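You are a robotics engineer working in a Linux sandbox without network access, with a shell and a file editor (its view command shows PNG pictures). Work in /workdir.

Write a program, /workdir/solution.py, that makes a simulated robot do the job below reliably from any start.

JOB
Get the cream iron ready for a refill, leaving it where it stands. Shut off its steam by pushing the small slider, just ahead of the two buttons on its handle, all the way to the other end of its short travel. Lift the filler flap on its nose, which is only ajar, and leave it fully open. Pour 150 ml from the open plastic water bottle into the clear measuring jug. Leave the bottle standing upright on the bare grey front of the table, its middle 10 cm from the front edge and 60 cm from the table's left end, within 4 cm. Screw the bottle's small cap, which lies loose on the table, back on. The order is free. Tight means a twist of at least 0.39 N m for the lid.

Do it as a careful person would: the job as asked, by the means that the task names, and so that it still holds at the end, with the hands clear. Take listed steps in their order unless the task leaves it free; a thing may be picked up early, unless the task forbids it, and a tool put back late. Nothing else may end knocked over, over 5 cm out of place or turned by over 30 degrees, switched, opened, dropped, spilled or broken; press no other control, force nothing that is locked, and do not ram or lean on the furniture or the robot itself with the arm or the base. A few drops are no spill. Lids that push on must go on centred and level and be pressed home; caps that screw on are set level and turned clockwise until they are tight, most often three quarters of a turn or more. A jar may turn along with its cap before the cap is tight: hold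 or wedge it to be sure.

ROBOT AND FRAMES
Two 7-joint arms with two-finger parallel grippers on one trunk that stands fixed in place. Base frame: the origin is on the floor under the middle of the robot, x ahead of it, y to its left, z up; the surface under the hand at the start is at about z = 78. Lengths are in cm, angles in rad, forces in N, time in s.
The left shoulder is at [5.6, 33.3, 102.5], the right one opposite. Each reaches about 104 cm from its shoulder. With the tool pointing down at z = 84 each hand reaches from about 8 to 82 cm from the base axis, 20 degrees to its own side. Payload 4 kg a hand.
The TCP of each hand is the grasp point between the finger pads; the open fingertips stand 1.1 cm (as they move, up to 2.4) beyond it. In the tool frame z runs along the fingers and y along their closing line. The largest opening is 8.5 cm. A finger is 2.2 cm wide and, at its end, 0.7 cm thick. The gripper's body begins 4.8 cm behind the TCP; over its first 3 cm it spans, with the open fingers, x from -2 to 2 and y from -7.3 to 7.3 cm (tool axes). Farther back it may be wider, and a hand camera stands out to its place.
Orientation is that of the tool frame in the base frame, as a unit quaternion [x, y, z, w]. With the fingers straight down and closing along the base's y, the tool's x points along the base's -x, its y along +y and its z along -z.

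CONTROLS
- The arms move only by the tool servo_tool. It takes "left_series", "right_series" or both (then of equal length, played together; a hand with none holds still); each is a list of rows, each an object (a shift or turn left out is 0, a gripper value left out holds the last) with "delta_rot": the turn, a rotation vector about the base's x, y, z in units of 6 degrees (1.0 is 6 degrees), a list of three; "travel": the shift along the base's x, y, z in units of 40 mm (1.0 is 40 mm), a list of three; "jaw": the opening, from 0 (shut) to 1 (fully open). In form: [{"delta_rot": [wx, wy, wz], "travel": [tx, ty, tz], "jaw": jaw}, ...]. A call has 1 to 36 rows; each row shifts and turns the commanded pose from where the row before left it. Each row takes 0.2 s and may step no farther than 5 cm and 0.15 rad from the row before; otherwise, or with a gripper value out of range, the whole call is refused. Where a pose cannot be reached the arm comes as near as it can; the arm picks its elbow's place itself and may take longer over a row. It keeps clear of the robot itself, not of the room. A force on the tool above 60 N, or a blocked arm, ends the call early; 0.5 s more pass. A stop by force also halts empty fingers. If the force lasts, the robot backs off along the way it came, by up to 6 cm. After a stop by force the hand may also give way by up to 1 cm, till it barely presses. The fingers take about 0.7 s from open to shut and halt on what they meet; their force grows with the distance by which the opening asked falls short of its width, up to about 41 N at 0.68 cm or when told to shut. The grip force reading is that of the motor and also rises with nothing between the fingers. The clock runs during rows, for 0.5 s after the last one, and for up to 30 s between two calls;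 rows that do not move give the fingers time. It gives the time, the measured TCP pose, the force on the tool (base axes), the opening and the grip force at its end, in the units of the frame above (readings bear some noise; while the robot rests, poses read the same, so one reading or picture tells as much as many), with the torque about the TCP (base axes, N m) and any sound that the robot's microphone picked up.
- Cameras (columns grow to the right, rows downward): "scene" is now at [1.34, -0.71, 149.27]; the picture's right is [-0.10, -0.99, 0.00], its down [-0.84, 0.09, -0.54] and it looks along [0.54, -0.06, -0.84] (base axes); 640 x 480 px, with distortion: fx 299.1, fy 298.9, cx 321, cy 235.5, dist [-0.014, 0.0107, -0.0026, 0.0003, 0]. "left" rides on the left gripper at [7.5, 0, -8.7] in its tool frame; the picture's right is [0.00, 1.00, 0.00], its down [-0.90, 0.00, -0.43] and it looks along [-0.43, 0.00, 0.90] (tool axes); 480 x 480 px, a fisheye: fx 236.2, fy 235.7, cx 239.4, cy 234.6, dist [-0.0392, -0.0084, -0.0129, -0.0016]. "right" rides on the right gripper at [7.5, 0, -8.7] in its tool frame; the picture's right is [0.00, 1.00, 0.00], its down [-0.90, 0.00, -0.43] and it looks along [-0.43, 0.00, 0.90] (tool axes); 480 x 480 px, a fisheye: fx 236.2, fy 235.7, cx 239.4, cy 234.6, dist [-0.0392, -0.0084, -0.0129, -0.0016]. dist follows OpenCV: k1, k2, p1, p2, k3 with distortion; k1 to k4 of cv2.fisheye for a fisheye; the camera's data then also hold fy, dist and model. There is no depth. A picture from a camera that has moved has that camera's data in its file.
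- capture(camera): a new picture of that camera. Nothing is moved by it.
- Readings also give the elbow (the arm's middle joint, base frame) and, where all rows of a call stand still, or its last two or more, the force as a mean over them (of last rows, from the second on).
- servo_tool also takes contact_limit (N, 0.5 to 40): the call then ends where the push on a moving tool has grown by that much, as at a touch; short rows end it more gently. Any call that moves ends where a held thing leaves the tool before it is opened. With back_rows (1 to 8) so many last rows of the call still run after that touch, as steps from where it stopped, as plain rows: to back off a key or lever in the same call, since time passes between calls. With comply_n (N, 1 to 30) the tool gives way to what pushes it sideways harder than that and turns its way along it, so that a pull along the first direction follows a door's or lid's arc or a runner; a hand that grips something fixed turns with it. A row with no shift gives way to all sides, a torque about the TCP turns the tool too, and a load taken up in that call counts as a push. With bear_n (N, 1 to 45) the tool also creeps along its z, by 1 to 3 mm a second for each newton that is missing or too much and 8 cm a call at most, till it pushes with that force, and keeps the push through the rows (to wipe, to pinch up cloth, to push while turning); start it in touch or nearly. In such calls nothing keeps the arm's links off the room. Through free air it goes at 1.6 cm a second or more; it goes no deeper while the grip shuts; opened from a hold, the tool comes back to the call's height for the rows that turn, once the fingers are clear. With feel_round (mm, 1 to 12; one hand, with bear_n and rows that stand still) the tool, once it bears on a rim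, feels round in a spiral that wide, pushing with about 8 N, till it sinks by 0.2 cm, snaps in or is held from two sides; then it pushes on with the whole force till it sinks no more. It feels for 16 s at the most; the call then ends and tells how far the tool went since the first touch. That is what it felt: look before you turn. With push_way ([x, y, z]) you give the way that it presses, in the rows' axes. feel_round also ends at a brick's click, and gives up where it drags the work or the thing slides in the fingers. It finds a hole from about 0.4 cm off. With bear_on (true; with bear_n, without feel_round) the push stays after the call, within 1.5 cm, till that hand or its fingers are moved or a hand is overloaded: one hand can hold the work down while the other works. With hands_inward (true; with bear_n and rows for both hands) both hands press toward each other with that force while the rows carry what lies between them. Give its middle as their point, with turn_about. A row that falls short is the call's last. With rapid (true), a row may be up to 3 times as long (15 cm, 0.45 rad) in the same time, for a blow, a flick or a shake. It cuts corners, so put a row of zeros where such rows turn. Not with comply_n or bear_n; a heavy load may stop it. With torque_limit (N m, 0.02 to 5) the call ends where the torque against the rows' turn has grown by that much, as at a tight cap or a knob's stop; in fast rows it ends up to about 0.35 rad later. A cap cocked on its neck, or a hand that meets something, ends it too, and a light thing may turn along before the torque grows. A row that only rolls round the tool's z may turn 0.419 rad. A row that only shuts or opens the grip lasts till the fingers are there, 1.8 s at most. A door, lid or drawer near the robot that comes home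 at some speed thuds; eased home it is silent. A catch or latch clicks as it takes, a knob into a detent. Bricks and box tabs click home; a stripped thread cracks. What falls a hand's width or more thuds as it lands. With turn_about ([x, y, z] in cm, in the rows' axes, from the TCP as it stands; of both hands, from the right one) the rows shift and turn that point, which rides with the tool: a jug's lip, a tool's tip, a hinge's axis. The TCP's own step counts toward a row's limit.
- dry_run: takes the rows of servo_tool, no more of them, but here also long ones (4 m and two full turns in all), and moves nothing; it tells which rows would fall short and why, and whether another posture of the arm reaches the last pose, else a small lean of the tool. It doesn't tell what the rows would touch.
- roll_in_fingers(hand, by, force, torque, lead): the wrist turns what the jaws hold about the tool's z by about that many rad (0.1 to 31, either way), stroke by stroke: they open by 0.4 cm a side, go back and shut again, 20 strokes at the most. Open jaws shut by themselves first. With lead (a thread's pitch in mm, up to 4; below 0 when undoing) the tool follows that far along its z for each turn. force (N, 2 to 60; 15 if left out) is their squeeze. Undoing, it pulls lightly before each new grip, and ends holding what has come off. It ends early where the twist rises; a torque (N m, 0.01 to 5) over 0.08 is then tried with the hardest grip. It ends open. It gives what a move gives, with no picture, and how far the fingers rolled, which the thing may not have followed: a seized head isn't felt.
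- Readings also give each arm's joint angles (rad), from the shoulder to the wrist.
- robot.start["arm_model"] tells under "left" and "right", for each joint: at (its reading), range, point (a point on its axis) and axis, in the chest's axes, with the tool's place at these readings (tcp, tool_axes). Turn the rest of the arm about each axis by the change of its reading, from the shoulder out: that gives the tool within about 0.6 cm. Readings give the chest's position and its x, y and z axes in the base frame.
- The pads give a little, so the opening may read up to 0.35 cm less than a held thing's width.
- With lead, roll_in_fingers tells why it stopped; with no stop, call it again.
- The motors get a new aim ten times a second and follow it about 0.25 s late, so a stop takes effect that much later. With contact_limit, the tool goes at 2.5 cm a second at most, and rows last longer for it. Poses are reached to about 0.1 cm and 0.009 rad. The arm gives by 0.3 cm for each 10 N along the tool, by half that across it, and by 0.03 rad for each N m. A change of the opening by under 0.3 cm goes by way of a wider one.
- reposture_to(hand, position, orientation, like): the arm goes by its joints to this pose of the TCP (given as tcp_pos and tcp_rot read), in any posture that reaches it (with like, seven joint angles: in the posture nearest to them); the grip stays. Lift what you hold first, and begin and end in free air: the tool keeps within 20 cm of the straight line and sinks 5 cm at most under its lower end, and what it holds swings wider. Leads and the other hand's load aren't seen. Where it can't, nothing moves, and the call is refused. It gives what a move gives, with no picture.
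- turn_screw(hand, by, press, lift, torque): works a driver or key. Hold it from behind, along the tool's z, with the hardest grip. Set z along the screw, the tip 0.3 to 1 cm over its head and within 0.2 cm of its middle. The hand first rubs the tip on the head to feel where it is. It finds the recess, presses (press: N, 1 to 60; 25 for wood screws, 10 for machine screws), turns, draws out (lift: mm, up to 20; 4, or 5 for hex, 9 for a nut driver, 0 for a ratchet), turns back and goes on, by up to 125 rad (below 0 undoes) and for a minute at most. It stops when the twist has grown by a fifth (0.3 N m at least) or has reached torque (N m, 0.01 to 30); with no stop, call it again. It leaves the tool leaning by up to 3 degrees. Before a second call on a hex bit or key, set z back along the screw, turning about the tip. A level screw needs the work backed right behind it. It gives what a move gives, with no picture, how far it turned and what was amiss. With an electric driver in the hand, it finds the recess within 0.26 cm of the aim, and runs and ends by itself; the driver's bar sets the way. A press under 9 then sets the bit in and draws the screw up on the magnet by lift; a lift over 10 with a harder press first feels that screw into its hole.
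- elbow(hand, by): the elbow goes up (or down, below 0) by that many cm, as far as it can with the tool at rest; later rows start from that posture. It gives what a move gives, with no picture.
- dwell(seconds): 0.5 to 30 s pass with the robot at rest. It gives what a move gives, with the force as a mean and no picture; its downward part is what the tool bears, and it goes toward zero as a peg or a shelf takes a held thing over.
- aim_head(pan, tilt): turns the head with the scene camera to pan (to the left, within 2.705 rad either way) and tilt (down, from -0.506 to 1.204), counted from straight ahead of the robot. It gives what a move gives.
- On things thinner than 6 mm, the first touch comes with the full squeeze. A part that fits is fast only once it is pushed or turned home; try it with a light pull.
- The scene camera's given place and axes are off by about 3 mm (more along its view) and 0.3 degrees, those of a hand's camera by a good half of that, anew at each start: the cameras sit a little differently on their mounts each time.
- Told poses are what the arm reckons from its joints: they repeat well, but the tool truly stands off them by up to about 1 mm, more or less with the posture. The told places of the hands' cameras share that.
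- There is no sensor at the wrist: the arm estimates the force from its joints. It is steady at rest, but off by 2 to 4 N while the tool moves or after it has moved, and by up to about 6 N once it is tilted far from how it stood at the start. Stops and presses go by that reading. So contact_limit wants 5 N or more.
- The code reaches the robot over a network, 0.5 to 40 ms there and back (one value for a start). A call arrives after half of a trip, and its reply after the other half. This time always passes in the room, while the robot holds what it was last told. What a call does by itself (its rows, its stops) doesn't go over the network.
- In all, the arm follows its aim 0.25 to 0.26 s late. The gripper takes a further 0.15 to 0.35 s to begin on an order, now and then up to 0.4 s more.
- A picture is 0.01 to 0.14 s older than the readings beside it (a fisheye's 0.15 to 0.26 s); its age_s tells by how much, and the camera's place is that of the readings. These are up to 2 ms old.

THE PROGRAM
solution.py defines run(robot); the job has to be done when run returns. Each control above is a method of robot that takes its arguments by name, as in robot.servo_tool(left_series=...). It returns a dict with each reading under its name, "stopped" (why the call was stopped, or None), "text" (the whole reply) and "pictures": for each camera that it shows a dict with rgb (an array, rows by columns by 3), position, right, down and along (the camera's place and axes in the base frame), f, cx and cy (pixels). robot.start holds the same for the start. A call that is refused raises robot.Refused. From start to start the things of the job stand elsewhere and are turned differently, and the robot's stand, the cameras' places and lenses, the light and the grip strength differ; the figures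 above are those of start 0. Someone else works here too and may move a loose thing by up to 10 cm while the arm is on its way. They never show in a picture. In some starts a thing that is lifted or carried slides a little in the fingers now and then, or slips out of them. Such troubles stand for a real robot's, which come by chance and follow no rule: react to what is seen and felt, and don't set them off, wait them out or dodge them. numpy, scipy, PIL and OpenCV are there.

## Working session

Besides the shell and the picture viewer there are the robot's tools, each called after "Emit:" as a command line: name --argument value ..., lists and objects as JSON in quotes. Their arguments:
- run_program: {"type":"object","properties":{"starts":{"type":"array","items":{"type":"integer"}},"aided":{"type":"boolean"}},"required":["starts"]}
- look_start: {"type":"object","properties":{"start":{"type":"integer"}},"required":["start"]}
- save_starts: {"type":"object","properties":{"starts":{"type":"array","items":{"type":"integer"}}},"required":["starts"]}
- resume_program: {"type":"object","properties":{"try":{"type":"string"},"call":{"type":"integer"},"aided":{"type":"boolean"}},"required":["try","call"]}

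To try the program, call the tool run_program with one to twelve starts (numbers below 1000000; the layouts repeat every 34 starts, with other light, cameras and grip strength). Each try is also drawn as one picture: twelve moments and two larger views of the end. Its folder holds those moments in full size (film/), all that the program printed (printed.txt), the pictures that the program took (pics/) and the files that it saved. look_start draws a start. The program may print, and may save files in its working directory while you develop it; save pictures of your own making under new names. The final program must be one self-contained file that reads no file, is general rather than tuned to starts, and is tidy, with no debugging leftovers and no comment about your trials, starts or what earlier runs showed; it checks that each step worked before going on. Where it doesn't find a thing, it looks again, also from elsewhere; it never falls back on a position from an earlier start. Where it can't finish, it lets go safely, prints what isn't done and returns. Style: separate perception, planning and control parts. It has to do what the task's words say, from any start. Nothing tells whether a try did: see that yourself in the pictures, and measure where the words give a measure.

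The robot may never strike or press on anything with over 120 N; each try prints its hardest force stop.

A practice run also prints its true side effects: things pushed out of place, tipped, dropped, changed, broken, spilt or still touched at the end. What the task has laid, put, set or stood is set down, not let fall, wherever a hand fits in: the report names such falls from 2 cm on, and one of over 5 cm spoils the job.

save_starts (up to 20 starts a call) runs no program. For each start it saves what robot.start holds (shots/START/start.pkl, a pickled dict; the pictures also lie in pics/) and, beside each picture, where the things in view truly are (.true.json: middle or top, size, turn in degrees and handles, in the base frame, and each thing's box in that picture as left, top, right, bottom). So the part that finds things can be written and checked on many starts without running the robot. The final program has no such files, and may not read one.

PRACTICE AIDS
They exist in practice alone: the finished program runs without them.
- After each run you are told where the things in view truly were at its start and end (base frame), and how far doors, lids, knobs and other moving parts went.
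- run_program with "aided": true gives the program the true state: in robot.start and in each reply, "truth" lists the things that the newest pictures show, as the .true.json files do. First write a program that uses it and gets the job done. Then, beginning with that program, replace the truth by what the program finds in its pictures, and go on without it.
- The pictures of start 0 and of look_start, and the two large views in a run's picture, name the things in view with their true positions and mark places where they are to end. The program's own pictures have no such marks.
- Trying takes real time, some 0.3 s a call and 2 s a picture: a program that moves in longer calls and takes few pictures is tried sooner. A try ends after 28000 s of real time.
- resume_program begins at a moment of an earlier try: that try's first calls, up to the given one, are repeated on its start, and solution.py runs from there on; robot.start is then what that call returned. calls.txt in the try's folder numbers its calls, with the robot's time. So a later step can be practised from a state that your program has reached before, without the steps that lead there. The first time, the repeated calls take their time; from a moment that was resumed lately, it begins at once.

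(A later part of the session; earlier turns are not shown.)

```bash
cd /workdir && cat src/b_perception.py
```

```text
# ======================================================================================
# Perception: outlines of known things are fitted to the pictures
# ======================================================================================

class View:
    """One picture, its camera, and the maps that outlines are matched against."""

    def __init__(self, picture, pos=None):
        self.rgb = np.asarray(picture["rgb"], np.float32)
        self.pos = np.array(picture["position"]) if pos is None else pos
        self.axes = Rotation.from_matrix(np.column_stack([picture[k] for k in ("right", "down", "along")])).as_matrix()
        self.focal = np.array([picture["f"], picture.get("fy", picture["f"])])
        self.centre = np.array([picture["cx"], picture["cy"]])
        self.dist = np.array(picture.get("dist", np.zeros(5)), float)
        self.fisheye = picture.get("model") == "fisheye"
        self.cache = {}

    def carried(self, turn, start, end):
        """This view as if the camera and all that it shows had been turned and moved from `start` to `end`."""
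        view = copy.copy(self)
        view.pos, view.axes = end + turn @ (self.pos - start), turn @ self.axes
        return view

    def unsqueezed(self):
        """This view as if what it shows were not squeezed along y."""
        view, scale = copy.copy(self), vec(1, SQUEEZE, 1)
        view.pos, view.axes = self.pos / scale, scale[:, None] * self.axes
        return view

    def project(self, points):
        x, y, z = np.moveaxis(((points - self.pos) @ self.axes).astype(np.float32), -1, 0)
        k = self.dist.astype(np.float32)
        if self.fisheye:
            off = np.hypot(x, y) + 1e-9
            angle = np.minimum(np.arctan2(off, z), 1.25)
            square = angle * angle
            gain = angle * (1 + square * (k[0] + square * (k[1] + square * (k[2] + square * k[3])))) / off
            x, y = x * gain, y * gain
        else:
            x, y = (np.clip(v / np.maximum(z, 1e-3), -2, 2) for v in (x, y))
            square = x * x + y * y
            gain = 1 + square * (k[0] + square * (k[1] + square * k[4]))
            x, y = (x * gain + 2 * k[2] * x * y + k[3] * (square + 2 * x * x),
                    y * gain + 2 * k[3] * x * y + k[2] * (square + 2 * y * y))
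        return np.stack([x, y], axis=-1) * self.focal.astype(np.float32) + self.centre.astype(np.float32)

    def shows(self, points):
        """Which of the points fall within the picture."""
        pixels = self.project(points)
        if self.fisheye:
            return norm(pixels - self.centre) < 0.95 * self.focal[0]
        return ((pixels > 3) & (pixels < np.array(self.rgb.shape[1::-1]) - 4)).all(axis=-1)

    @staticmethod
    def pick(image, pixels):
        """The image's values at the pixels, zero outside."""
        count = pixels.size // 2
        grid = np.resize(pixels, (count // 1024 + 1, 1024, 2)).astype(np.float32)
        values = cv2.remap(image, grid, None, cv2.INTER_LINEAR)
        return values.reshape((-1,) + image.shape[2:])[:count].reshape(pixels.shape[:-1] + image.shape[2:])

    def map(self, name, blur):
        if (name, blur) not in self.cache:
            self.cache[name, blur] = MAPS[name](self.rgb, blur)
        return self.cache[name, blur]

    def sample(self, name, blur, points):
        return self.pick(self.map(name, blur), self.project(points))

    def slope(self, name, blur, most):
        """A map's gradient, with steps of more than `most` counting no more than that."""
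        if (name, blur, most) not in self.cache:
            step = gradient(self.map(name, blur)) * 2.5 * np.hypot(blur, 0.7)
            self.cache[name, blur, most] = step / np.hypot(norm(step), most)[..., None]
        return self.cache[name, blur, most]

    def trace(self, outline):
        """Pixels and directions in the picture of the pieces of an outline."""
        ends = self.project(outline)
        return ends.mean(axis=-2), unit(ends[..., 1, :] - ends[..., 0, :])

    def lines(self, outline, blur):
        """For each piece, from -1 to 1: how well an edge or line of the picture runs along it."""
        pixels, way = self.trace(outline)
        grain = self.pick(self.map("grain", blur), pixels)
        return grain[..., 0] * (way[..., 1] ** 2 - way[..., 0] ** 2) - grain[..., 1] * 2 * way[..., 0] * way[..., 1]

    def border(self, name, outline, blur, most):
        """For each piece, from -1 to 1: how much a map rises toward its left, as the camera sees it."""
        pixels, way = self.trace(outline)
        slope = self.pick(self.slope(name, blur, most), pixels)
        return slope[..., 0] * way[..., 1] - slope[..., 1] * way[..., 0]


def smooth(image, blur):
    return cv2.GaussianBlur(image, (0, 0), blur)


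def gradient(image):
    return np.stack([cv2.Sobel(image, -1, 1, 0), cv2.Sobel(image, -1, 0, 1)], axis=-1) / 8


def brightness(rgb, blur):
    return np.log(smooth(rgb.mean(axis=2), blur) + 8)


def yellowness(rgb, blur):
    red, green, blue = cv2.split(smooth(rgb, 0.6))
    return smooth((np.minimum(red, green * 1.2) - blue) / (np.maximum(red, green) + 25), blur)


def creaminess(rgb, blur):
    """Near 1 on pale, slightly yellow paint."""
    red, green, blue = cv2.split(smooth(rgb, 0.7))
    tint = (red - blue) / (red + 15)
    cream = np.clip((tint + 0.02) / 0.08, 0, 1) * np.clip((0.55 - tint) / 0.12, 0, 1)
    return smooth(cream * np.clip((red - 50) / 30, 0, 1) * np.clip((green / (red + 1) - 0.78) / 0.07, 0, 1), blur)


def grain(rgb, blur):
    """The direction across edges and lines as a doubled angle, with a length of up to 1."""
    dx, dy = np.moveaxis(gradient(np.log(smooth(rgb, 0.7) + 12)), -1, 0)
    xx, yy, xy = (smooth(v.mean(axis=2), blur) for v in (dx * dx, dy * dy, dx * dy))
    floor = 3 * np.quantile((xx + yy)[rgb.max(axis=2) > 25], 0.25) + 2e-5
    return np.stack([xx - yy, 2 * xy], axis=-1) / (xx + yy + floor)[..., None]


def spots(rgb, blur):
    """High on small round marks, dark or bright."""
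    grey = smooth(rgb.mean(axis=2), 0.7)
    around = cv2.medianBlur(np.clip(grey * 2, 0, 255).astype(np.uint8), 15).astype(np.float32) / 2
    odd = np.minimum(np.abs(np.log((grey + 6) / (around + 6))), 0.35)
    return smooth(odd, blur) - smooth(odd, 2.3 * blur)


MAPS = {"bright": brightness, "yellow": yellowness, "cream": creaminess, "grain": grain, "spots": spots}


def peak(score, centre, spans, steps):
    """The best point, and its score, of a grid that reaches `spans` from `centre`."""
    axes = [c + step * np.arange(-round(span / step), round(span / step) + 1) for c, span, step in zip(centre, spans, steps)]
    grid = np.stack(np.meshgrid(*axes, indexing="ij"), axis=-1).reshape(-1, len(axes))
    scores = np.concatenate([score(part) for part in np.array_split(grid, len(grid) // 1500 + 1)])
    return grid[np.argmax(scores)], float(scores.max())


def polish(score, centre, steps, rounds=4):
    """Climbs to the nearest peak with ever smaller steps."""
    steps = np.array(steps, float)
    for _ in range(rounds):
        for _ in range(6):
            last = np.array(centre)
            centre, best = peak(score, centre, steps, np.where(steps > 0, steps, 1))
            if np.allclose(centre, last):
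                break
        steps /= 2
    return centre, best


def accepted(found, score, least):
    return found if score >= least else None


def pieces(points):
    """The pieces of a line through the points, as pairs of ends."""
    return np.stack([points[..., :-1, :], points[..., 1:, :]], axis=-2)


def joined(*outlines):
    return np.concatenate(outlines, axis=-3)


def arc(view, foot, radius, height, start, end, count):
    """Part of a level circle over `foot`; its angles count from the side that faces the camera."""
    facing = heading_of(view.pos - foot)[..., None]
    return pieces(circle(foot + height * UP, radius, facing + np.linspace(start, end, count + 1)))


def flanks(view, foot, low, high, count):
    """Both sides of an upright round body between two (radius, height) pairs, with the body to their left."""
    radii, heights = np.linspace(low, high, count + 1).T
    away = view.pos - foot
    reach = norm(flat(away))[..., None] + 1e-6
    taper = (high[0] - low[0]) / (high[1] - low[1])
    swing = np.arccos(np.clip((radii + taper * (away[..., 2:] - heights)) / reach, -1, 1))
    right, left = (foot[..., None, :] + scaled(radii, bearing(heading_of(away)[..., None] + side * swing))
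                   + scaled(heights, UP) for side in (1, -1))
    return joined(pieces(right), pieces(left[..., ::-1, :]))


def placed(shape, origin, heading):
    """A shape given in a thing's own axes, for each place and heading of the thing."""
    points = origin[..., None, :] + shape.reshape(-1, 3) @ np.swapaxes(rotation(scaled(heading, UP)), -1, -2)
    return points.reshape(origin.shape[:-1] + shape.shape)


def on_table(xy):
    return vec(xy[..., 0], xy[..., 1], TABLE_TOP)


def search_table(views, match, area, least, step=1.0):
    """The foot that fits the views best within an area (centre, spans), if one view gives it at least `least`."""
    def score(blur):
        return lambda xy: sum(np.maximum(match(view, on_table(xy), blur), 0) ** 1.5 for view in views)
    spot, _ = peak(score(2.0), area[0][:2], area[1], [step] * 2)
    spot, _ = peak(score(1.0), spot, [1.5 * step] * 2, [step / 4] * 2)
    spot, _ = polish(score(1.0), spot, [step / 8] * 2, 2)
    best = max(match(view, on_table(spot[None]), 1.0)[0] for view in views)
    return accepted(on_table(spot), best, least)


# ----------------------------------------------------------------------------- hand cameras

# The holes in the links of the fully open fingers, in the tool frame.
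FINGER_HOLES = np.array([(1.9, side * y, z) for side in (-1, 1) for y, z in ((3.024, -5.857), (2.451, -6.527))])


def find_mount(view, tcp, tool):
    """Where a hand's camera truly sits in its tool frame, from the holes in the open fingers; or None."""
    def score(mounts):
        return view.sample("spots", 2.2, view.pos + (FINGER_HOLES - mounts[:, None]) @ tool.T).mean(axis=1)
    mount, _ = peak(score, (view.pos - tcp) @ tool, [0.84] * 3, [0.07] * 3)
    mount, best = polish(score, mount, [0.03] * 3, 2)
    return accepted(mount, best, 0.09)


# ------------------------------------------------------------------------------------ table

@dataclass
class Table:
    corner: np.ndarray    # front left corner of the top
    heading: float        # from the front edge toward the back

    def spot(self, back, right):
        return self.corner + back * bearing(self.heading) + right * bearing(self.heading - np.pi / 2)

    def front_area(self):
        return self.spot(20, TABLE_LENGTH / 2), (20, TABLE_LENGTH / 2)

    def back_area(self):
        return self.spot(50, TABLE_LENGTH / 2), (27, TABLE_LENGTH / 2 - 8)


def find_table(views):
    """The table from its front edge and left end, which part its bluish grey from the room; or None."""
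    def fit(shape):
        def score(choices):
            edge = placed(shape, on_table(choices), choices[:, 2])
            total = 0.0
            for view in views:
                seen = view.shows(edge[..., 0, :])
                match = view.lines(edge, 1.2) - view.border("yellow", edge, 1.5, 0.04)
                total = total + np.maximum((match * seen).sum(axis=1) / (seen.sum(axis=1) + 10), 0) ** 0.5
            return total / len(views)
        return score

    front = pieces(vec(0, np.linspace(50, -50, 51), 0))
    (x, _, heading), front_score = peak(fit(front), [30, 0, 0], [20, 0, 0.16], [0.25, 1, 0.008])
    end = pieces(vec(np.linspace(30, 1, 30), 0, 0))

    def end_score(lefts):
        corners = vec(x, 0, 0) + lefts * bearing(heading + np.pi / 2)
        return fit(end)(vec(corners[:, 0], corners[:, 1], heading))
    left, left_score = peak(end_score, [65], [35], [0.2])
    if min(front_score, left_score) < 0.35:
        return None
    return Table(on_table(vec(x, 0, 0) + left * bearing(heading + np.pi / 2)), heading)


# ----------------------------------------------------------------------------------- bottle

def find_bottle(views, area):
    """The foot of the standing bottle, or None."""
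    def match(view, feet, blur):
        body = flanks(view, feet, (BOTTLE_RADIUS, 1), (BOTTLE_RADIUS, 13), 6)
        label = joined(*(arc(view, feet, BOTTLE_RADIUS, height, -1.3, 1.3, 5) for height in LABEL))
        ring, around = (view.sample("yellow", blur / 2, circle(feet + height * UP, radius, ROUND[::4])).mean(axis=1)
                        for radius, height in ((RING_RADIUS, RING_HEIGHT), (RING_RADIUS + 1.2, RING_HEIGHT - 1)))
        fit = view.lines(body, blur).mean(axis=1) + view.lines(label, blur).mean(axis=1) + np.clip(4 * (ring - around), -0.3, 0.6)
        return fit / 2.6 * (norm(feet + RING_HEIGHT * UP - view.pos) > 12)
    return search_table(views, match, area, 0.5)


def ring_match(view, middles, blur, radius=RING_RADIUS):
    """How well the bottle's yellow ring around each of the middles fits a picture from the side."""
    feet = middles - RING_WIDTH / 2 * UP
    edges = joined(arc(view, feet, radius, 0.0, -1.2, 1.2, 8), arc(view, feet, radius, RING_WIDTH, 1.2, -1.2, 8))
    sides = flanks(view, feet, (radius, 0.03), (radius, RING_WIDTH - 0.03), 3)
    return sum(view.border("yellow", outline, blur, 0.3).mean(axis=1) for outline in (edges, sides)) / 2


def find_ring(view, guess, spans):
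    """The middle of the bottle's ring, seen from the side and near by; or None. Of two good fits, that nearer the guess wins."""
    def score(blur):
        return lambda middles: ring_match(view, middles, blur) - 0.15 * np.minimum(norm(flat(middles - guess)), 1.0) ** 2
    middle, _ = peak(score(2.5), guess, spans, [0.2, 0.1, 0.1])
    middle, _ = peak(score(1.0), middle, [0.8, 0.3, 0.2], [0.08, 0.04, 0.04])
    middle, best = polish(score(1.0), middle, [0.04, 0.02, 0.02], 2)
    return accepted(middle, best, 0.3)


def find_held_bottle(view, foot, lean):
    """The foot of the bottle in fingers that close along y, and its lean about y, from the last known ones; or None."""
    def axis(angle):
        return vec(np.sin(angle), 0, np.cos(angle))
    ring = find_ring(view, foot + RING_HEIGHT * axis(lean), [3.0, 0.4, 3.0])
    if ring is None:
        return None
    label_top = arc(view, ring - RING_HEIGHT * UP, BOTTLE_RADIUS, LABEL[1], 0.9, -0.9, 16) - ring

    def score(leans):
        outline = ring + apply(rotation(vec(0, leans[:, 0], 0))[:, None, None], label_top)
        return -view.border("bright", outline, 1.2, 0.5).mean(axis=1)
    pivot = foot + GRIP_HEIGHT * axis(lean)
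    lean = np.arctan2(ring[0] - pivot[0], ring[2] - pivot[2])
    if ring[2] > RING_HEIGHT - MOST_SLIDE:    # lower down, the palm hides the label
        lean = peak(score, [lean], [0.06], [0.002])[0][0]
    return ring - RING_HEIGHT * axis(lean), lean


def find_level(view, foot, lowest, highest):
    """The height of the water's bluish surface in the upright bottle, seen from near by and above; or None."""
    def score(levels):
        middles, radii = foot + levels * UP, inner_radius(levels)[..., None]
        far = arc(view, middles, radii, 0.0, np.pi - 1.3, np.pi + 1.3, 40)
        near = arc(view, middles, radii, 0.0, -1.2, 1.2, 30)
        far, near = ((view.lines(edge, 1.2) - view.border("yellow", edge, 1.2, 0.04)).mean(axis=1) for edge in (far, near))
        return np.where(levels[:, 0] > LABEL[1] + 0.3, (far + near) / 2, far)
    level, best = peak(score, [(lowest + highest) / 2], [(highest - lowest) / 2], [0.02])
    return accepted(level[0], best, 0.55)


# -------------------------------------------------------------------------------------- jug

JUG_HANDLE = np.array([(6.6, 0, 13.4), (7.6, 0, 13.4), (8.6, 0, 13.3), (9.4, 0, 12.7)]
                      + [(9.7, 0, z) for z in np.linspace(11.6, 3.1, 6)])
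JUG_SPOUT = np.array([(-5.5, 2.2, 14.5), (-6.1, 1.2, 14.5), (-7.0, 0.2, 14.5), (-7.0, -0.2, 14.5), (-6.1, -1.2, 14.5), (-5.5, -2.2, 14.5)])


def find_jug(views, area, least=0.42):
    """The foot of the jug, or None."""
    def match(view, feet, blur):
        outline = joined(arc(view, feet, JUG_RIM[0] - 0.1, JUG_RIM[1], -np.pi, np.pi, 20),
                         arc(view, feet, *JUG_BASE, -np.pi, np.pi, 16), flanks(view, feet, JUG_BASE, JUG_RIM, 6))
        return view.lines(outline, blur).mean(axis=1) * (norm(feet + JUG_RIM[1] * UP - view.pos) > 12)
    return search_table(views, match, area, least)


def find_handle(views, foot):
    """The way that the jug's handle points, or None."""
    def score(headings):
        feet = np.tile(foot, (len(headings), 1))
        bar, spout = (placed(pieces(shape), feet, headings[:, 0]) for shape in (JUG_HANDLE, JUG_SPOUT))
        across, total = bearing(headings[..., None] + np.pi / 2), 0.0
        for view in views:
            aside = unit(np.cross(bar[..., 1:, :] - bar[..., :1, :], bar - view.pos))
            aside = scaled(0.7 + 0.4 * np.abs((aside * across).sum(axis=-1)), aside)
            edges = joined(bar - aside, (bar + aside)[..., ::-1, :])
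            fit = view.lines(joined(edges, spout), 1.0).mean(axis=1) + view.border("bright", edges, 1.0, 0.1).mean(axis=1)
            total = total + np.maximum(fit, 0) ** 2
        return np.sqrt(total)
    heading, best = peak(score, [0], [np.pi], [0.03])
    return accepted(heading[0], best, 1.0)


# -------------------------------------------------------------------------------------- cap

def cap_match(view, feet, blur):
    """How well the upright cap on each of the feet fits a picture."""
    near, far = (-1.4, 1.4), (1.7, 2 * np.pi - 1.7)
    height = view.pos[2] - feet[..., 2].mean()
    outline = joined(arc(view, feet, CAP_RADIUS, 0.0, *(near if height > 0 else far[::-1]), 9),
                     arc(view, feet, CAP_TOP_RADIUS, CAP_HEIGHT, *(far if height > CAP_HEIGHT else near[::-1]), 9),
                     flanks(view, feet, (CAP_RADIUS, 0), (CAP_RADIUS, 1.0), 1 if height > 5 else 4))
    return view.border("yellow", outline, blur, 0.4).mean(axis=-1)


def find_cap(views, area, least=0.42):
    """The foot of the cap on the bare table, or None."""
    def match(view, feet, blur):
        inside, around = (view.sample("yellow", 1.0, circle(feet + CAP_HEIGHT / 2 * UP, radius, ROUND[::2])) for radius in (0.7, 3.8))
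        alone = np.clip((inside.mean(axis=1) - np.sort(around, axis=1)[:, -2]) / 0.4, 0, 1)
        return cap_match(view, feet, blur) * alone
    return search_table(views, match, area, least, 0.5)


def find_raised_cap(views, guess):
    """The foot of the cap in the fingers or on the neck, or None. It takes two views to be sure of its height."""
    def score(blur):
        return lambda feet: np.mean([cap_match(view, feet, blur) for view in views], axis=0)
    foot, _ = peak(score(2.0), guess, [1.05, 1.05, 0.75], [0.15] * 3)
    foot, best = polish(score(1.0), foot, [0.08] * 3, 3)
    return accepted(foot, best, 0.22)


def find_neck(above, beside, guess):
    """The middle of the steadied bottle's ring, from a view above it and one beside it; or None."""
    def score(blur):
        def rate(middles):
            feet = middles - RING_WIDTH / 2 * UP
            outline = joined(arc(above, feet, RING_RADIUS, 0.0, -1.5, 1.5, 10), arc(above, feet, RING_RADIUS, RING_WIDTH, 1.6, 2 * np.pi - 1.6, 10))
            return (above.border("yellow", outline, blur, 0.3).mean(axis=1) + ring_match(beside, middles, blur, RING_RADIUS * SQUEEZE)) / 2
        return rate
    middle, _ = peak(score(2.0), guess, [0.8, 0.8, 0.6], [0.08, 0.08, 0.08])
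    middle, best = polish(score(1.0), middle, [0.08, 0.08, 0.05], 3)
    return accepted(middle, best, 0.3)


# ------------------------------------------------------------------------------------- iron

# The iron's axes: x toward the nose, from the middle of the slider as it stands with the steam on.
IRON_HEIGHT = 13.5
IRON_SOLE = np.array([(9, 0), (4, 3), (0, 4.7), (-4, 5.7), (-10, 6.2), (-15, 5.8), (-20, 4.7)])
SLIDER_WAY, SLIDER_TRAVEL = np.array([np.cos(deg(25)), 0, -np.sin(deg(25))]), 0.8
HINGE = np.array([2.0, 0, -1.4])
FLAP_AJAR, FLAP_OPEN = deg(-27), deg(56)    # the flap's slope


def both_sides(half):
    """A closed counter-clockwise outline from its left half, given from front to back."""
    half = np.array(half, float)
    return np.vstack([half, half[::-1] * [1, -1], half[:1]])


def plate(outline, origin, slope=0.0):
    return pieces(origin + vec(outline[:, 0] * np.cos(slope), outline[:, 1], outline[:, 0] * np.sin(slope)))


BUTTON = both_sides([(2.07, 0.2), (1.85, 0.55), (1.4, 0.8), (0.5, 0.92), (-0.5, 0.92), (-1.4, 0.85), (-1.85, 0.6), (-2.07, 0.2)])
FLAP = both_sides([(6.5, 0.3), (6.25, 0.85), (5.7, 1.3), (4.8, 1.55), (3.8, 1.72), (2.8, 1.8), (1.8, 1.82), (0.8, 1.75), (0.25, 1.4), (0.2, 0.5)])
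SLIDER = both_sides([(0.62, 0.25), (0.55, 0.55), (0.2, 0.62), (-0.2, 0.62), (-0.55, 0.55), (-0.62, 0.25)])
BUTTONS = joined(*(plate(BUTTON, vec(-3.25, y, 0.33)) for y in (-1.03, 1.03)))
NOSE = joined(BUTTONS, plate(FLAP, HINGE, FLAP_AJAR))


@dataclass
class Iron:
    origin: np.ndarray
    heading: float
    exact: bool = False

    def spot(self, point):
        return self.origin + self.way(point)

    def way(self, direction):
        return apply(rotation(self.heading * UP), direction)


def find_iron(views, area):
    """Roughly where the iron stands, from its cream body; or None."""
    sole = both_sides(IRON_SOLE)[:-1]
    inside = np.vstack([vec(-6 + (sole[:, 0] + 6) * long, sole[:, 1] * wide, z) for long, wide, z in
                        ((0.9, 0.8, -12), (0.8, 0.5, -8))] + [vec([5, 3, -2, -4, -18, -19], 0, [-3, -2, 0, 0, -1, -4])])
    outside = vec(-6 + (sole[:, 0] + 6) * 1.2, sole[:, 1] + 3 * np.sign(sole[:, 1]), -12)

    def score(blur):
        def rate(choices):
            origins = on_table(choices) + IRON_HEIGHT * UP + 6 * bearing(choices[:, 2])
            body, around = (placed(shape, origins, choices[:, 2]) for shape in (inside, outside))
            return np.mean([view.sample("cream", blur, body).mean(axis=1) - 0.6 * view.sample("cream", blur, around).mean(axis=1)
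                            for view in views], axis=0)
        return rate
    choice, _ = peak(score(3.0), [*area[0][:2], 0], [*area[1], np.pi], [3, 3, np.pi / 8])
    choice, _ = peak(score(1.5), choice, [3, 3, np.pi], [1, 1, np.pi / 24])
    choice, best = polish(score(1.5), choice, [0.5, 0.5, 0.05], 2)
    return accepted(Iron(on_table(choice) + IRON_HEIGHT * UP + 6 * bearing(choice[2]), wrap(choice[2])), best, 0.35)


def find_nose(views, guess, reach, shape=NOSE):
    """The iron from near by and above, by its pale yellow buttons and flap; or None."""
    def score(blur):
        def rate(choices):
            outline = placed(shape, choices[:, :3], choices[:, 3])
            return np.mean([(view.border("yellow", outline, blur, 0.15) + 0.5 * view.lines(outline, blur)).mean(axis=1)
                            for view in views], axis=0) - (choices[:, 2] - TABLE_TOP - IRON_HEIGHT) ** 2 * 0.2
        return rate
    choice, _ = peak(score(2.0), [*guess.origin, guess.heading], [reach, reach, 0, reach / 10], [0.3, 0.3, 1, 0.06])
    choice, best = polish(score(1.0), choice, [0.12, 0.12, 0.12, 0.02])
    return accepted(Iron(choice[:3], choice[3], True), best, 0.6)


def slider_travel(view, iron):
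    """How far the slider stands forward of its rear end, or None."""
    def score(travels):
        outline = placed(plate(SLIDER, 0.3 * UP), iron.spot(travels * SLIDER_WAY), np.full(len(travels), iron.heading))
        return view.border("yellow", outline, 1.0, 0.2).mean(axis=1)
    travel, best = peak(score, [SLIDER_TRAVEL / 2], [0.8], [0.02])
    return accepted(travel[0], best, 0.35)


def flap_slope(view, iron):
    """The slope of the flap, which from the side is a pale oval; or None."""
    side = np.sign((view.pos - iron.origin) @ iron.way(vec(0, 1, 0)))
    angles = -side * np.linspace(-2.6, 2.6, 25)

    def score(blur):
        def rate(choices):
            slope, width, x, z = choices.T[..., None]
            along, across = 2.8 + 2.9 * np.cos(angles), width * np.sin(angles)
            oval = HINGE + vec(x + along * np.cos(slope) - across * np.sin(slope), 0, z + along * np.sin(slope) + across * np.cos(slope))
            outline = pieces(iron.spot(oval))
            return (view.border("bright", outline, blur, 0.15) + view.border("yellow", outline, blur, 0.1)).mean(axis=1) / 2
        return rate
    choice, _ = peak(score(1.5), [0.25, 0.8, 0, 0], [0.95, 0.15, 0.6, 0.6], [0.05, 0.15, 0.2, 0.2])
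    choice, best = polish(score(1.0), choice, [0.02, 0.07, 0.1, 0.1], 3)
    return accepted(choice[0], best, 0.5)
```

```bash
cd /workdir && cat src/c_plan.py
```

```text
# ======================================================================================
# Planning: arm model, obstacles, and a search over families of routes
# ======================================================================================

class ArmModel:
    """Kinematics of one arm, for many postures at once."""

    TURN_WEIGHT = 30.0

    def __init__(self, hand, model, chest_pos, chest_axes):
        self.hand = hand
        self.zero = np.array(model["at"])
        self.low, self.high = np.array(model["range"]).T
        self.points = np.array(model["point"]) @ chest_axes + chest_pos
        self.axes = unit(np.array(model["axis"]) @ chest_axes)
        self.tcp = np.array(model["tcp"]) @ chest_axes + chest_pos
        self.tool = Rotation.from_matrix((np.array(model["tool_axes"]) @ chest_axes).T).as_matrix()
        self.skew = np.cross(np.eye(3), self.axes[:, None, :])
        self.shoulder = self.points[1]

    def forward(self, postures):
        """TCP place, tool frame, and each joint's place and axis."""
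        angle = (postures - self.zero)[..., None, None]
        turns = np.eye(3) + np.sin(angle) * self.skew + (1 - np.cos(angle)) * (self.skew @ self.skew)
        rot, place = turns[:, 0], np.tile(self.points[0], (len(postures), 1))
        places, axes = [place], [rot @ self.axes[0]]
        for i in range(1, 7):
            place = place + rot @ (self.points[i] - self.points[i - 1])
            places.append(place)
            axes.append(rot @ self.axes[i])
            rot = rot @ turns[:, i]
        tcp = place + rot @ (self.tcp - self.points[6])
        return tcp, rot @ self.tool, np.stack(places, axis=1), np.stack(axes, axis=1)

    def solve(self, pos, rot, postures, rounds):
        """Least joint motion toward the poses, as the servo does it; tells which got there."""
        for _ in range(rounds):
            tcp, tool, places, axes = self.forward(postures)
            error = np.hstack([pos - tcp, self.TURN_WEIGHT * turn_between(tool, rot)])
            rates = np.concatenate([np.cross(axes, tcp[:, None] - places), self.TURN_WEIGHT * axes], axis=2)
            gram = np.swapaxes(rates, 1, 2) @ rates + np.eye(6)
            step = (rates @ np.linalg.solve(gram, error[..., None]))[..., 0]
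            step *= np.minimum(1.0, 0.5 / (np.abs(step).max(axis=1) + 1e-9))[:, None]
            postures = np.clip(postures + step, self.low, self.high)
        return postures, norm(error) < 0.5

    def strain(self, postures):
        """Cost of being near a joint's end or near full stretch."""
        margin = np.minimum(postures - self.low, self.high - postures)
        margin[:, 3] = np.minimum(margin[:, 3] + 0.1, postures[:, 3] - 0.15)
        cost = (np.maximum(0.0, 0.35 - margin) ** 2).sum(axis=1) * 100
        return np.where(margin.min(axis=1) < 0.06, np.inf, cost)

    def spheres(self, postures, opening=8.5, load=None):
        """Centres and radii of spheres that cover the arm, then the hand, then its load."""
        tcp, tool, places, _ = self.forward(postures)
        links = np.einsum("sj,njk->nsk", LINK_SPHERES[:, :3], places[:, [1, 3, 5]])
        side = opening / 2
        fingers = [(0, s * y, z, r) for s in (-1, 1) for y, z, r in
                   ((side + 0.3, 0.6, 1.3), (side + 1.0, -2.0, 1.7), (3.0 + side / 2, -5.5, 2.3))]
        carried = np.vstack([WRIST_SPHERES, fingers] + ([] if load is None else [load]))
        centres = tcp[:, None] + carried[:, :3] @ np.swapaxes(tool, 1, 2)
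        return np.concatenate([links, centres], axis=1), np.r_[LINK_SPHERES[:, 3], carried[:, 3]]


# Weights of shoulder, elbow and wrist, and a radius.
LINK_SPHERES = np.array([(1 - t, t, 0, 5.5) for t in (0.35, 0.55, 0.75)] + [(0, 1, 0, 7.5)]
                        + [(0, 1 - t, t, 5.0) for t in (0.25, 0.5, 0.75)] + [(0, 0, 1, 6.8)])
# Tool frame: x, y, z and a radius. The last two are the palm and the hand camera.
WRIST_SPHERES = np.array([(0, 0, -24, 4.6), (0, 0, -18, 4.6), (5.5, -2.5, -16, 3.0), (5.5, 2.5, -16, 3.0),
                          (0, 0, -13, 4.2), (0, 0, -8.5, 3.8), (8.2, 0, -10.2, 2.8)])
FIRST_HAND_SPHERE = len(LINK_SPHERES) + len(WRIST_SPHERES) - 2


def cylinder(centre, radius, top):
    def distance(points):
        out = norm(points[..., :2] - centre[:2]) - radius
        above = points[..., 2] - top
        return np.hypot(np.maximum(out, 0), np.maximum(above, 0)) + np.minimum(np.maximum(out, above), 0)
    return distance


def box(origin, heading, low, high):
    frame = rotation(heading * UP)

    def distance(points):
        local = (points - origin) @ frame
        out = np.maximum(np.array(low) - local, local - np.array(high))
        return norm(np.maximum(out, 0)) + np.minimum(out.max(axis=-1), 0)
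    return distance


def balls(centres, radii):
    def distance(points):
        squared = (points ** 2).sum(-1)[..., None] - 2 * points @ centres.T + (centres ** 2).sum(-1)
        return (np.sqrt(np.maximum(squared, 0)) - radii).min(axis=-1)
    return distance


@dataclass
class Leg:
    """One straight piece of a route, given by the pose at its end."""
    pos: np.ndarray
    rot: np.ndarray
    near: tuple = ()          # things that the hand and its load are meant to come close to
    opening: float = 8.5
    load: np.ndarray = None   # spheres in the tool frame
    gone: tuple = ()          # things that have left their place by then


@dataclass
class Plan:
    hand: str
    choice: dict
    parts: list       # the legs of each stage
    postures: list    # at the end of each leg
    cost: float


@dataclass
class Trials:
    """Many plans for the first stages of a route."""
    cost: np.ndarray
    choices: np.ndarray
    postures: np.ndarray
    parent: np.ndarray    # which plan for one stage less each continues

    def __getitem__(self, rows):
        return Trials(*(field[rows] for field in vars(self).values()))

    def __add__(self, other):
        return Trials(*map(np.concatenate, zip(vars(self).values(), vars(other).values())))


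class Planner:
    """Finds, for one arm among named obstacles, routes and ways between postures.

    A route is a list of stages. A stage is the ranges of its choices, and a function that turns the
    leg before it and columns of choices into legs and a cost of its own.
    Routes begin at the present pose or above `clutter`, which covers all that may stand on the table;
    ways keep above it.
    """

    LEAST_GAP, GOOD_GAP = 0.8, 5.0
    FAILED = 1e4

    def __init__(self, arm, obstacles, clutter, posture, rng):
        self.arm, self.obstacles, self.clutter, self.posture, self.rng = arm, obstacles, clutter, posture, rng

    def gaps(self, postures, leg=Leg(None, None)):
        centres, radii = self.arm.spheres(postures, leg.opening, leg.load)
        gaps = np.full(centres.shape[:2], np.inf)
        for name, distance in self.obstacles:
            if name not in leg.gone:
                end = FIRST_HAND_SPHERE if name in leg.near else None
                gaps[:, :end] = np.minimum(gaps[:, :end], distance(centres[:, :end]) - radii[:end])
        return gaps

    def headroom(self, postures):
        centres, radii = self.arm.spheres(postures)
        return (self.clutter(centres) - radii).min(axis=1)

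    def cost(self, postures, leg, least):
        gaps = self.gaps(postures, leg)
        cost = (np.maximum(0.0, self.GOOD_GAP - gaps) ** 2).sum(axis=1) * 0.3 + self.arm.strain(postures)
        return np.where((gaps < least).any(axis=1), np.inf, cost)

    def trace(self, postures, legs, cost, tight):
        """The cost of following the legs from these postures, and the postures after each but the first.

        A failure costs more the sooner it comes. From a `tight` place, the first leg only must not get nearer to anything.
        """
        passed_by = np.empty((len(cost), 0, 7))
        live = np.flatnonzero(np.isfinite(cost))
        for index, (start, leg) in enumerate(zip(legs, legs[1:])):
            least = np.minimum(self.gaps(postures[:1], leg) - 0.3, self.LEAST_GAP) if tight and not index else self.LEAST_GAP
            postures = postures.copy()
            shift, turn = leg.pos - start.pos, turn_between(start.rot, leg.rot)
            steps = int(max(norm(shift[live]).max(initial=0) / 3, norm(turn[live]).max(initial=0) / 0.2)) + 1
            worst = np.zeros(len(cost))
            for share in np.arange(1, steps + 1) / steps:
                if not len(live):
                    break
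                moved, reached = self.arm.solve(start.pos[live] + share * shift[live],
                                                rotation(share * turn[live]) @ start.rot[live], postures[live], 3)
                here = np.where(reached, self.cost(moved, leg, least), np.inf)
                passed = np.isfinite(here)
                cost[live] += np.where(passed, 0.5 * norm(moved - postures[live]), self.FAILED * (1 + len(legs) - index - share))
                postures[live] = moved
                live = live[passed]
                worst[live] = np.maximum(worst[live], here[passed])
            cost += worst
            passed_by = np.concatenate([passed_by, postures[:, None]], axis=1)
        return cost, passed_by

    @staticmethod
    def lay_out(route, pose, choices):
        """The legs of each stage for rows of choices, led by the present pose; and the last stage's own cost."""
        def spread(leg):
            return replace(leg, pos=np.broadcast_to(leg.pos, (len(choices), 3)), rot=np.broadcast_to(leg.rot, (len(choices), 3, 3)))
        parts, columns = [[pose and spread(Leg(*pose))]], iter(choices.T)
        for ranges, build in route:
            legs, cost = build(parts[-1][-1], **dict(zip(ranges, columns)))
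            parts.append([spread(leg) for leg in legs])
        return parts, cost

    def extend(self, before, route, pose, hint, count):
        """Clear plans for the route, best first, from those for all but its last stage.

        Each round tries new choices, and varies the best ones so far.
        """
        ranges = route[-1][0]
        low, high = np.array(list(ranges.values()), float).T
        found, good_rounds, half = None, 0, count // 2
        for _ in range(8):
            parents = (len(before.cost) * self.rng.random(count) ** 2).astype(int)
            new = self.rng.uniform(low, high, (count, len(low)))
            seeds = self.rng.uniform([-2, -0.5, -2, 0.6, -3, -2, -3], [2, 1.6, 2, 2.4, 3, 2, 3], (count, 7))
            noise = self.rng.choice([0.015, 0.06], (half, 1)) * self.rng.normal(size=(half, len(low))) * (high - low)
            if found is not None and len(found.cost):
                varied = found[(min(len(found.cost), 150) * self.rng.random(half) ** 2).astype(int)]
                parents[:half], new[:half] = varied.parent, varied.choices[:, -len(low):] + noise
                seeds[:half] = varied.postures[:, 1] + 0.25 * self.rng.normal(size=(half, 7))
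            elif hint and all(name in hint for name in ranges):
                new[:half] = np.array([hint[name] for name in ranges]) + noise
            so_far = before[parents]
            choices = np.hstack([so_far.choices, np.clip(new, low, high)])
            parts, cost = self.lay_out(route, pose, choices)
            legs, cost, postures = parts[-2][-1:] + parts[-1], cost + so_far.cost, so_far.postures
            if legs[0] is None:
                legs = legs[1:]
                seeds, reached = self.arm.solve(legs[0].pos, legs[0].rot, seeds, 20)
                reached &= self.headroom(seeds) > 0
                cost += np.where(reached, self.cost(seeds, legs[0], self.LEAST_GAP), np.inf) + 0.5 * norm(seeds - self.posture)
                postures = np.concatenate([postures, seeds[:, None]], axis=1)
            cost, passed_by = self.trace(postures[:, -1], legs, cost, pose is not None and len(route) == 1)
            trials = Trials(cost, choices, np.concatenate([postures, passed_by], axis=1), parents)
            found = trials if found is None else found + trials
            found = found[np.argsort(found.cost)[:np.isfinite(found.cost).sum()]]
            good_rounds += bool((found.cost < self.FAILED).any())
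            if good_rounds == 3:
                break
        return found[found.cost < self.FAILED]

    def search(self, route, pose=None, hint=None, count=500):
        """The best plan for a route, from the present pose if that is given, or None."""
        trials = Trials(np.zeros(1), np.empty((1, 0)), self.posture[None, None], np.zeros(1, int))
        for depth in range(len(route)):
            trials = self.extend(trials, route[:depth + 1], pose, hint, count)
            if not len(trials.cost):
                return None
        parts = [[replace(leg, pos=leg.pos[0], rot=leg.rot[0]) for leg in legs]
                 for legs in self.lay_out(route, pose, trials.choices[:1])[0][1:]]
        names = [name for ranges, _ in route for name in ranges]
        return Plan(self.arm.hand, dict(zip(names, trials.choices[0])), parts, list(trials.postures[0, 1:]), trials.cost[0])

    def way_to(self, goal, detour=0.0):
        """Postures to pass on a clear way to `goal` by the joints, strewn by at least `detour` about the direct one; or None."""
        def room(postures):
            return np.stack([self.gaps(postures).min(axis=1), self.headroom(postures) + 2.0], axis=1)

        start, count = self.posture, 200
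        start_room, goal_room = room(np.array([start, goal])) - 0.3
        shares = np.linspace(0, 1, 15)[:, None]
        for spread in np.maximum([0.0, 0.3, 0.3, 0.6, 0.6, 1.0, 1.0, 1.4], detour):
            tries = count if spread else 1
            vias = start + (self.rng.uniform(0, 0.5, (tries, 1, 1)) + np.array([[0], [0.5]])) * (goal - start)
            vias += spread * (self.rng.normal(size=(tries, 1, 7)) * 0.7 + self.rng.normal(size=(tries, 2, 7)) * 0.4)
            vias = np.clip(vias, self.arm.low + 0.1, self.arm.high - 0.1)
            stops = np.concatenate([np.tile(start, (tries, 1, 1)), vias, np.tile(goal, (tries, 1, 1))], axis=1)
            passed = (stops[:, :-1, None] + shares * np.diff(stops, axis=1)[:, :, None]).reshape(-1, 7)
            wanted = np.minimum(start_room + 6 * norm(passed - start)[:, None], goal_room + 6 * norm(passed - goal)[:, None])
            clear = (room(passed) >= np.minimum(wanted, self.GOOD_GAP)).reshape(tries, -1).all(axis=1)
            if clear.any():
                lengths = np.where(clear, norm(np.diff(stops, axis=1)).sum(axis=1), np.inf)
                return list(stops[np.argmin(lengths), 1:]) if spread else [goal]
        return None
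```

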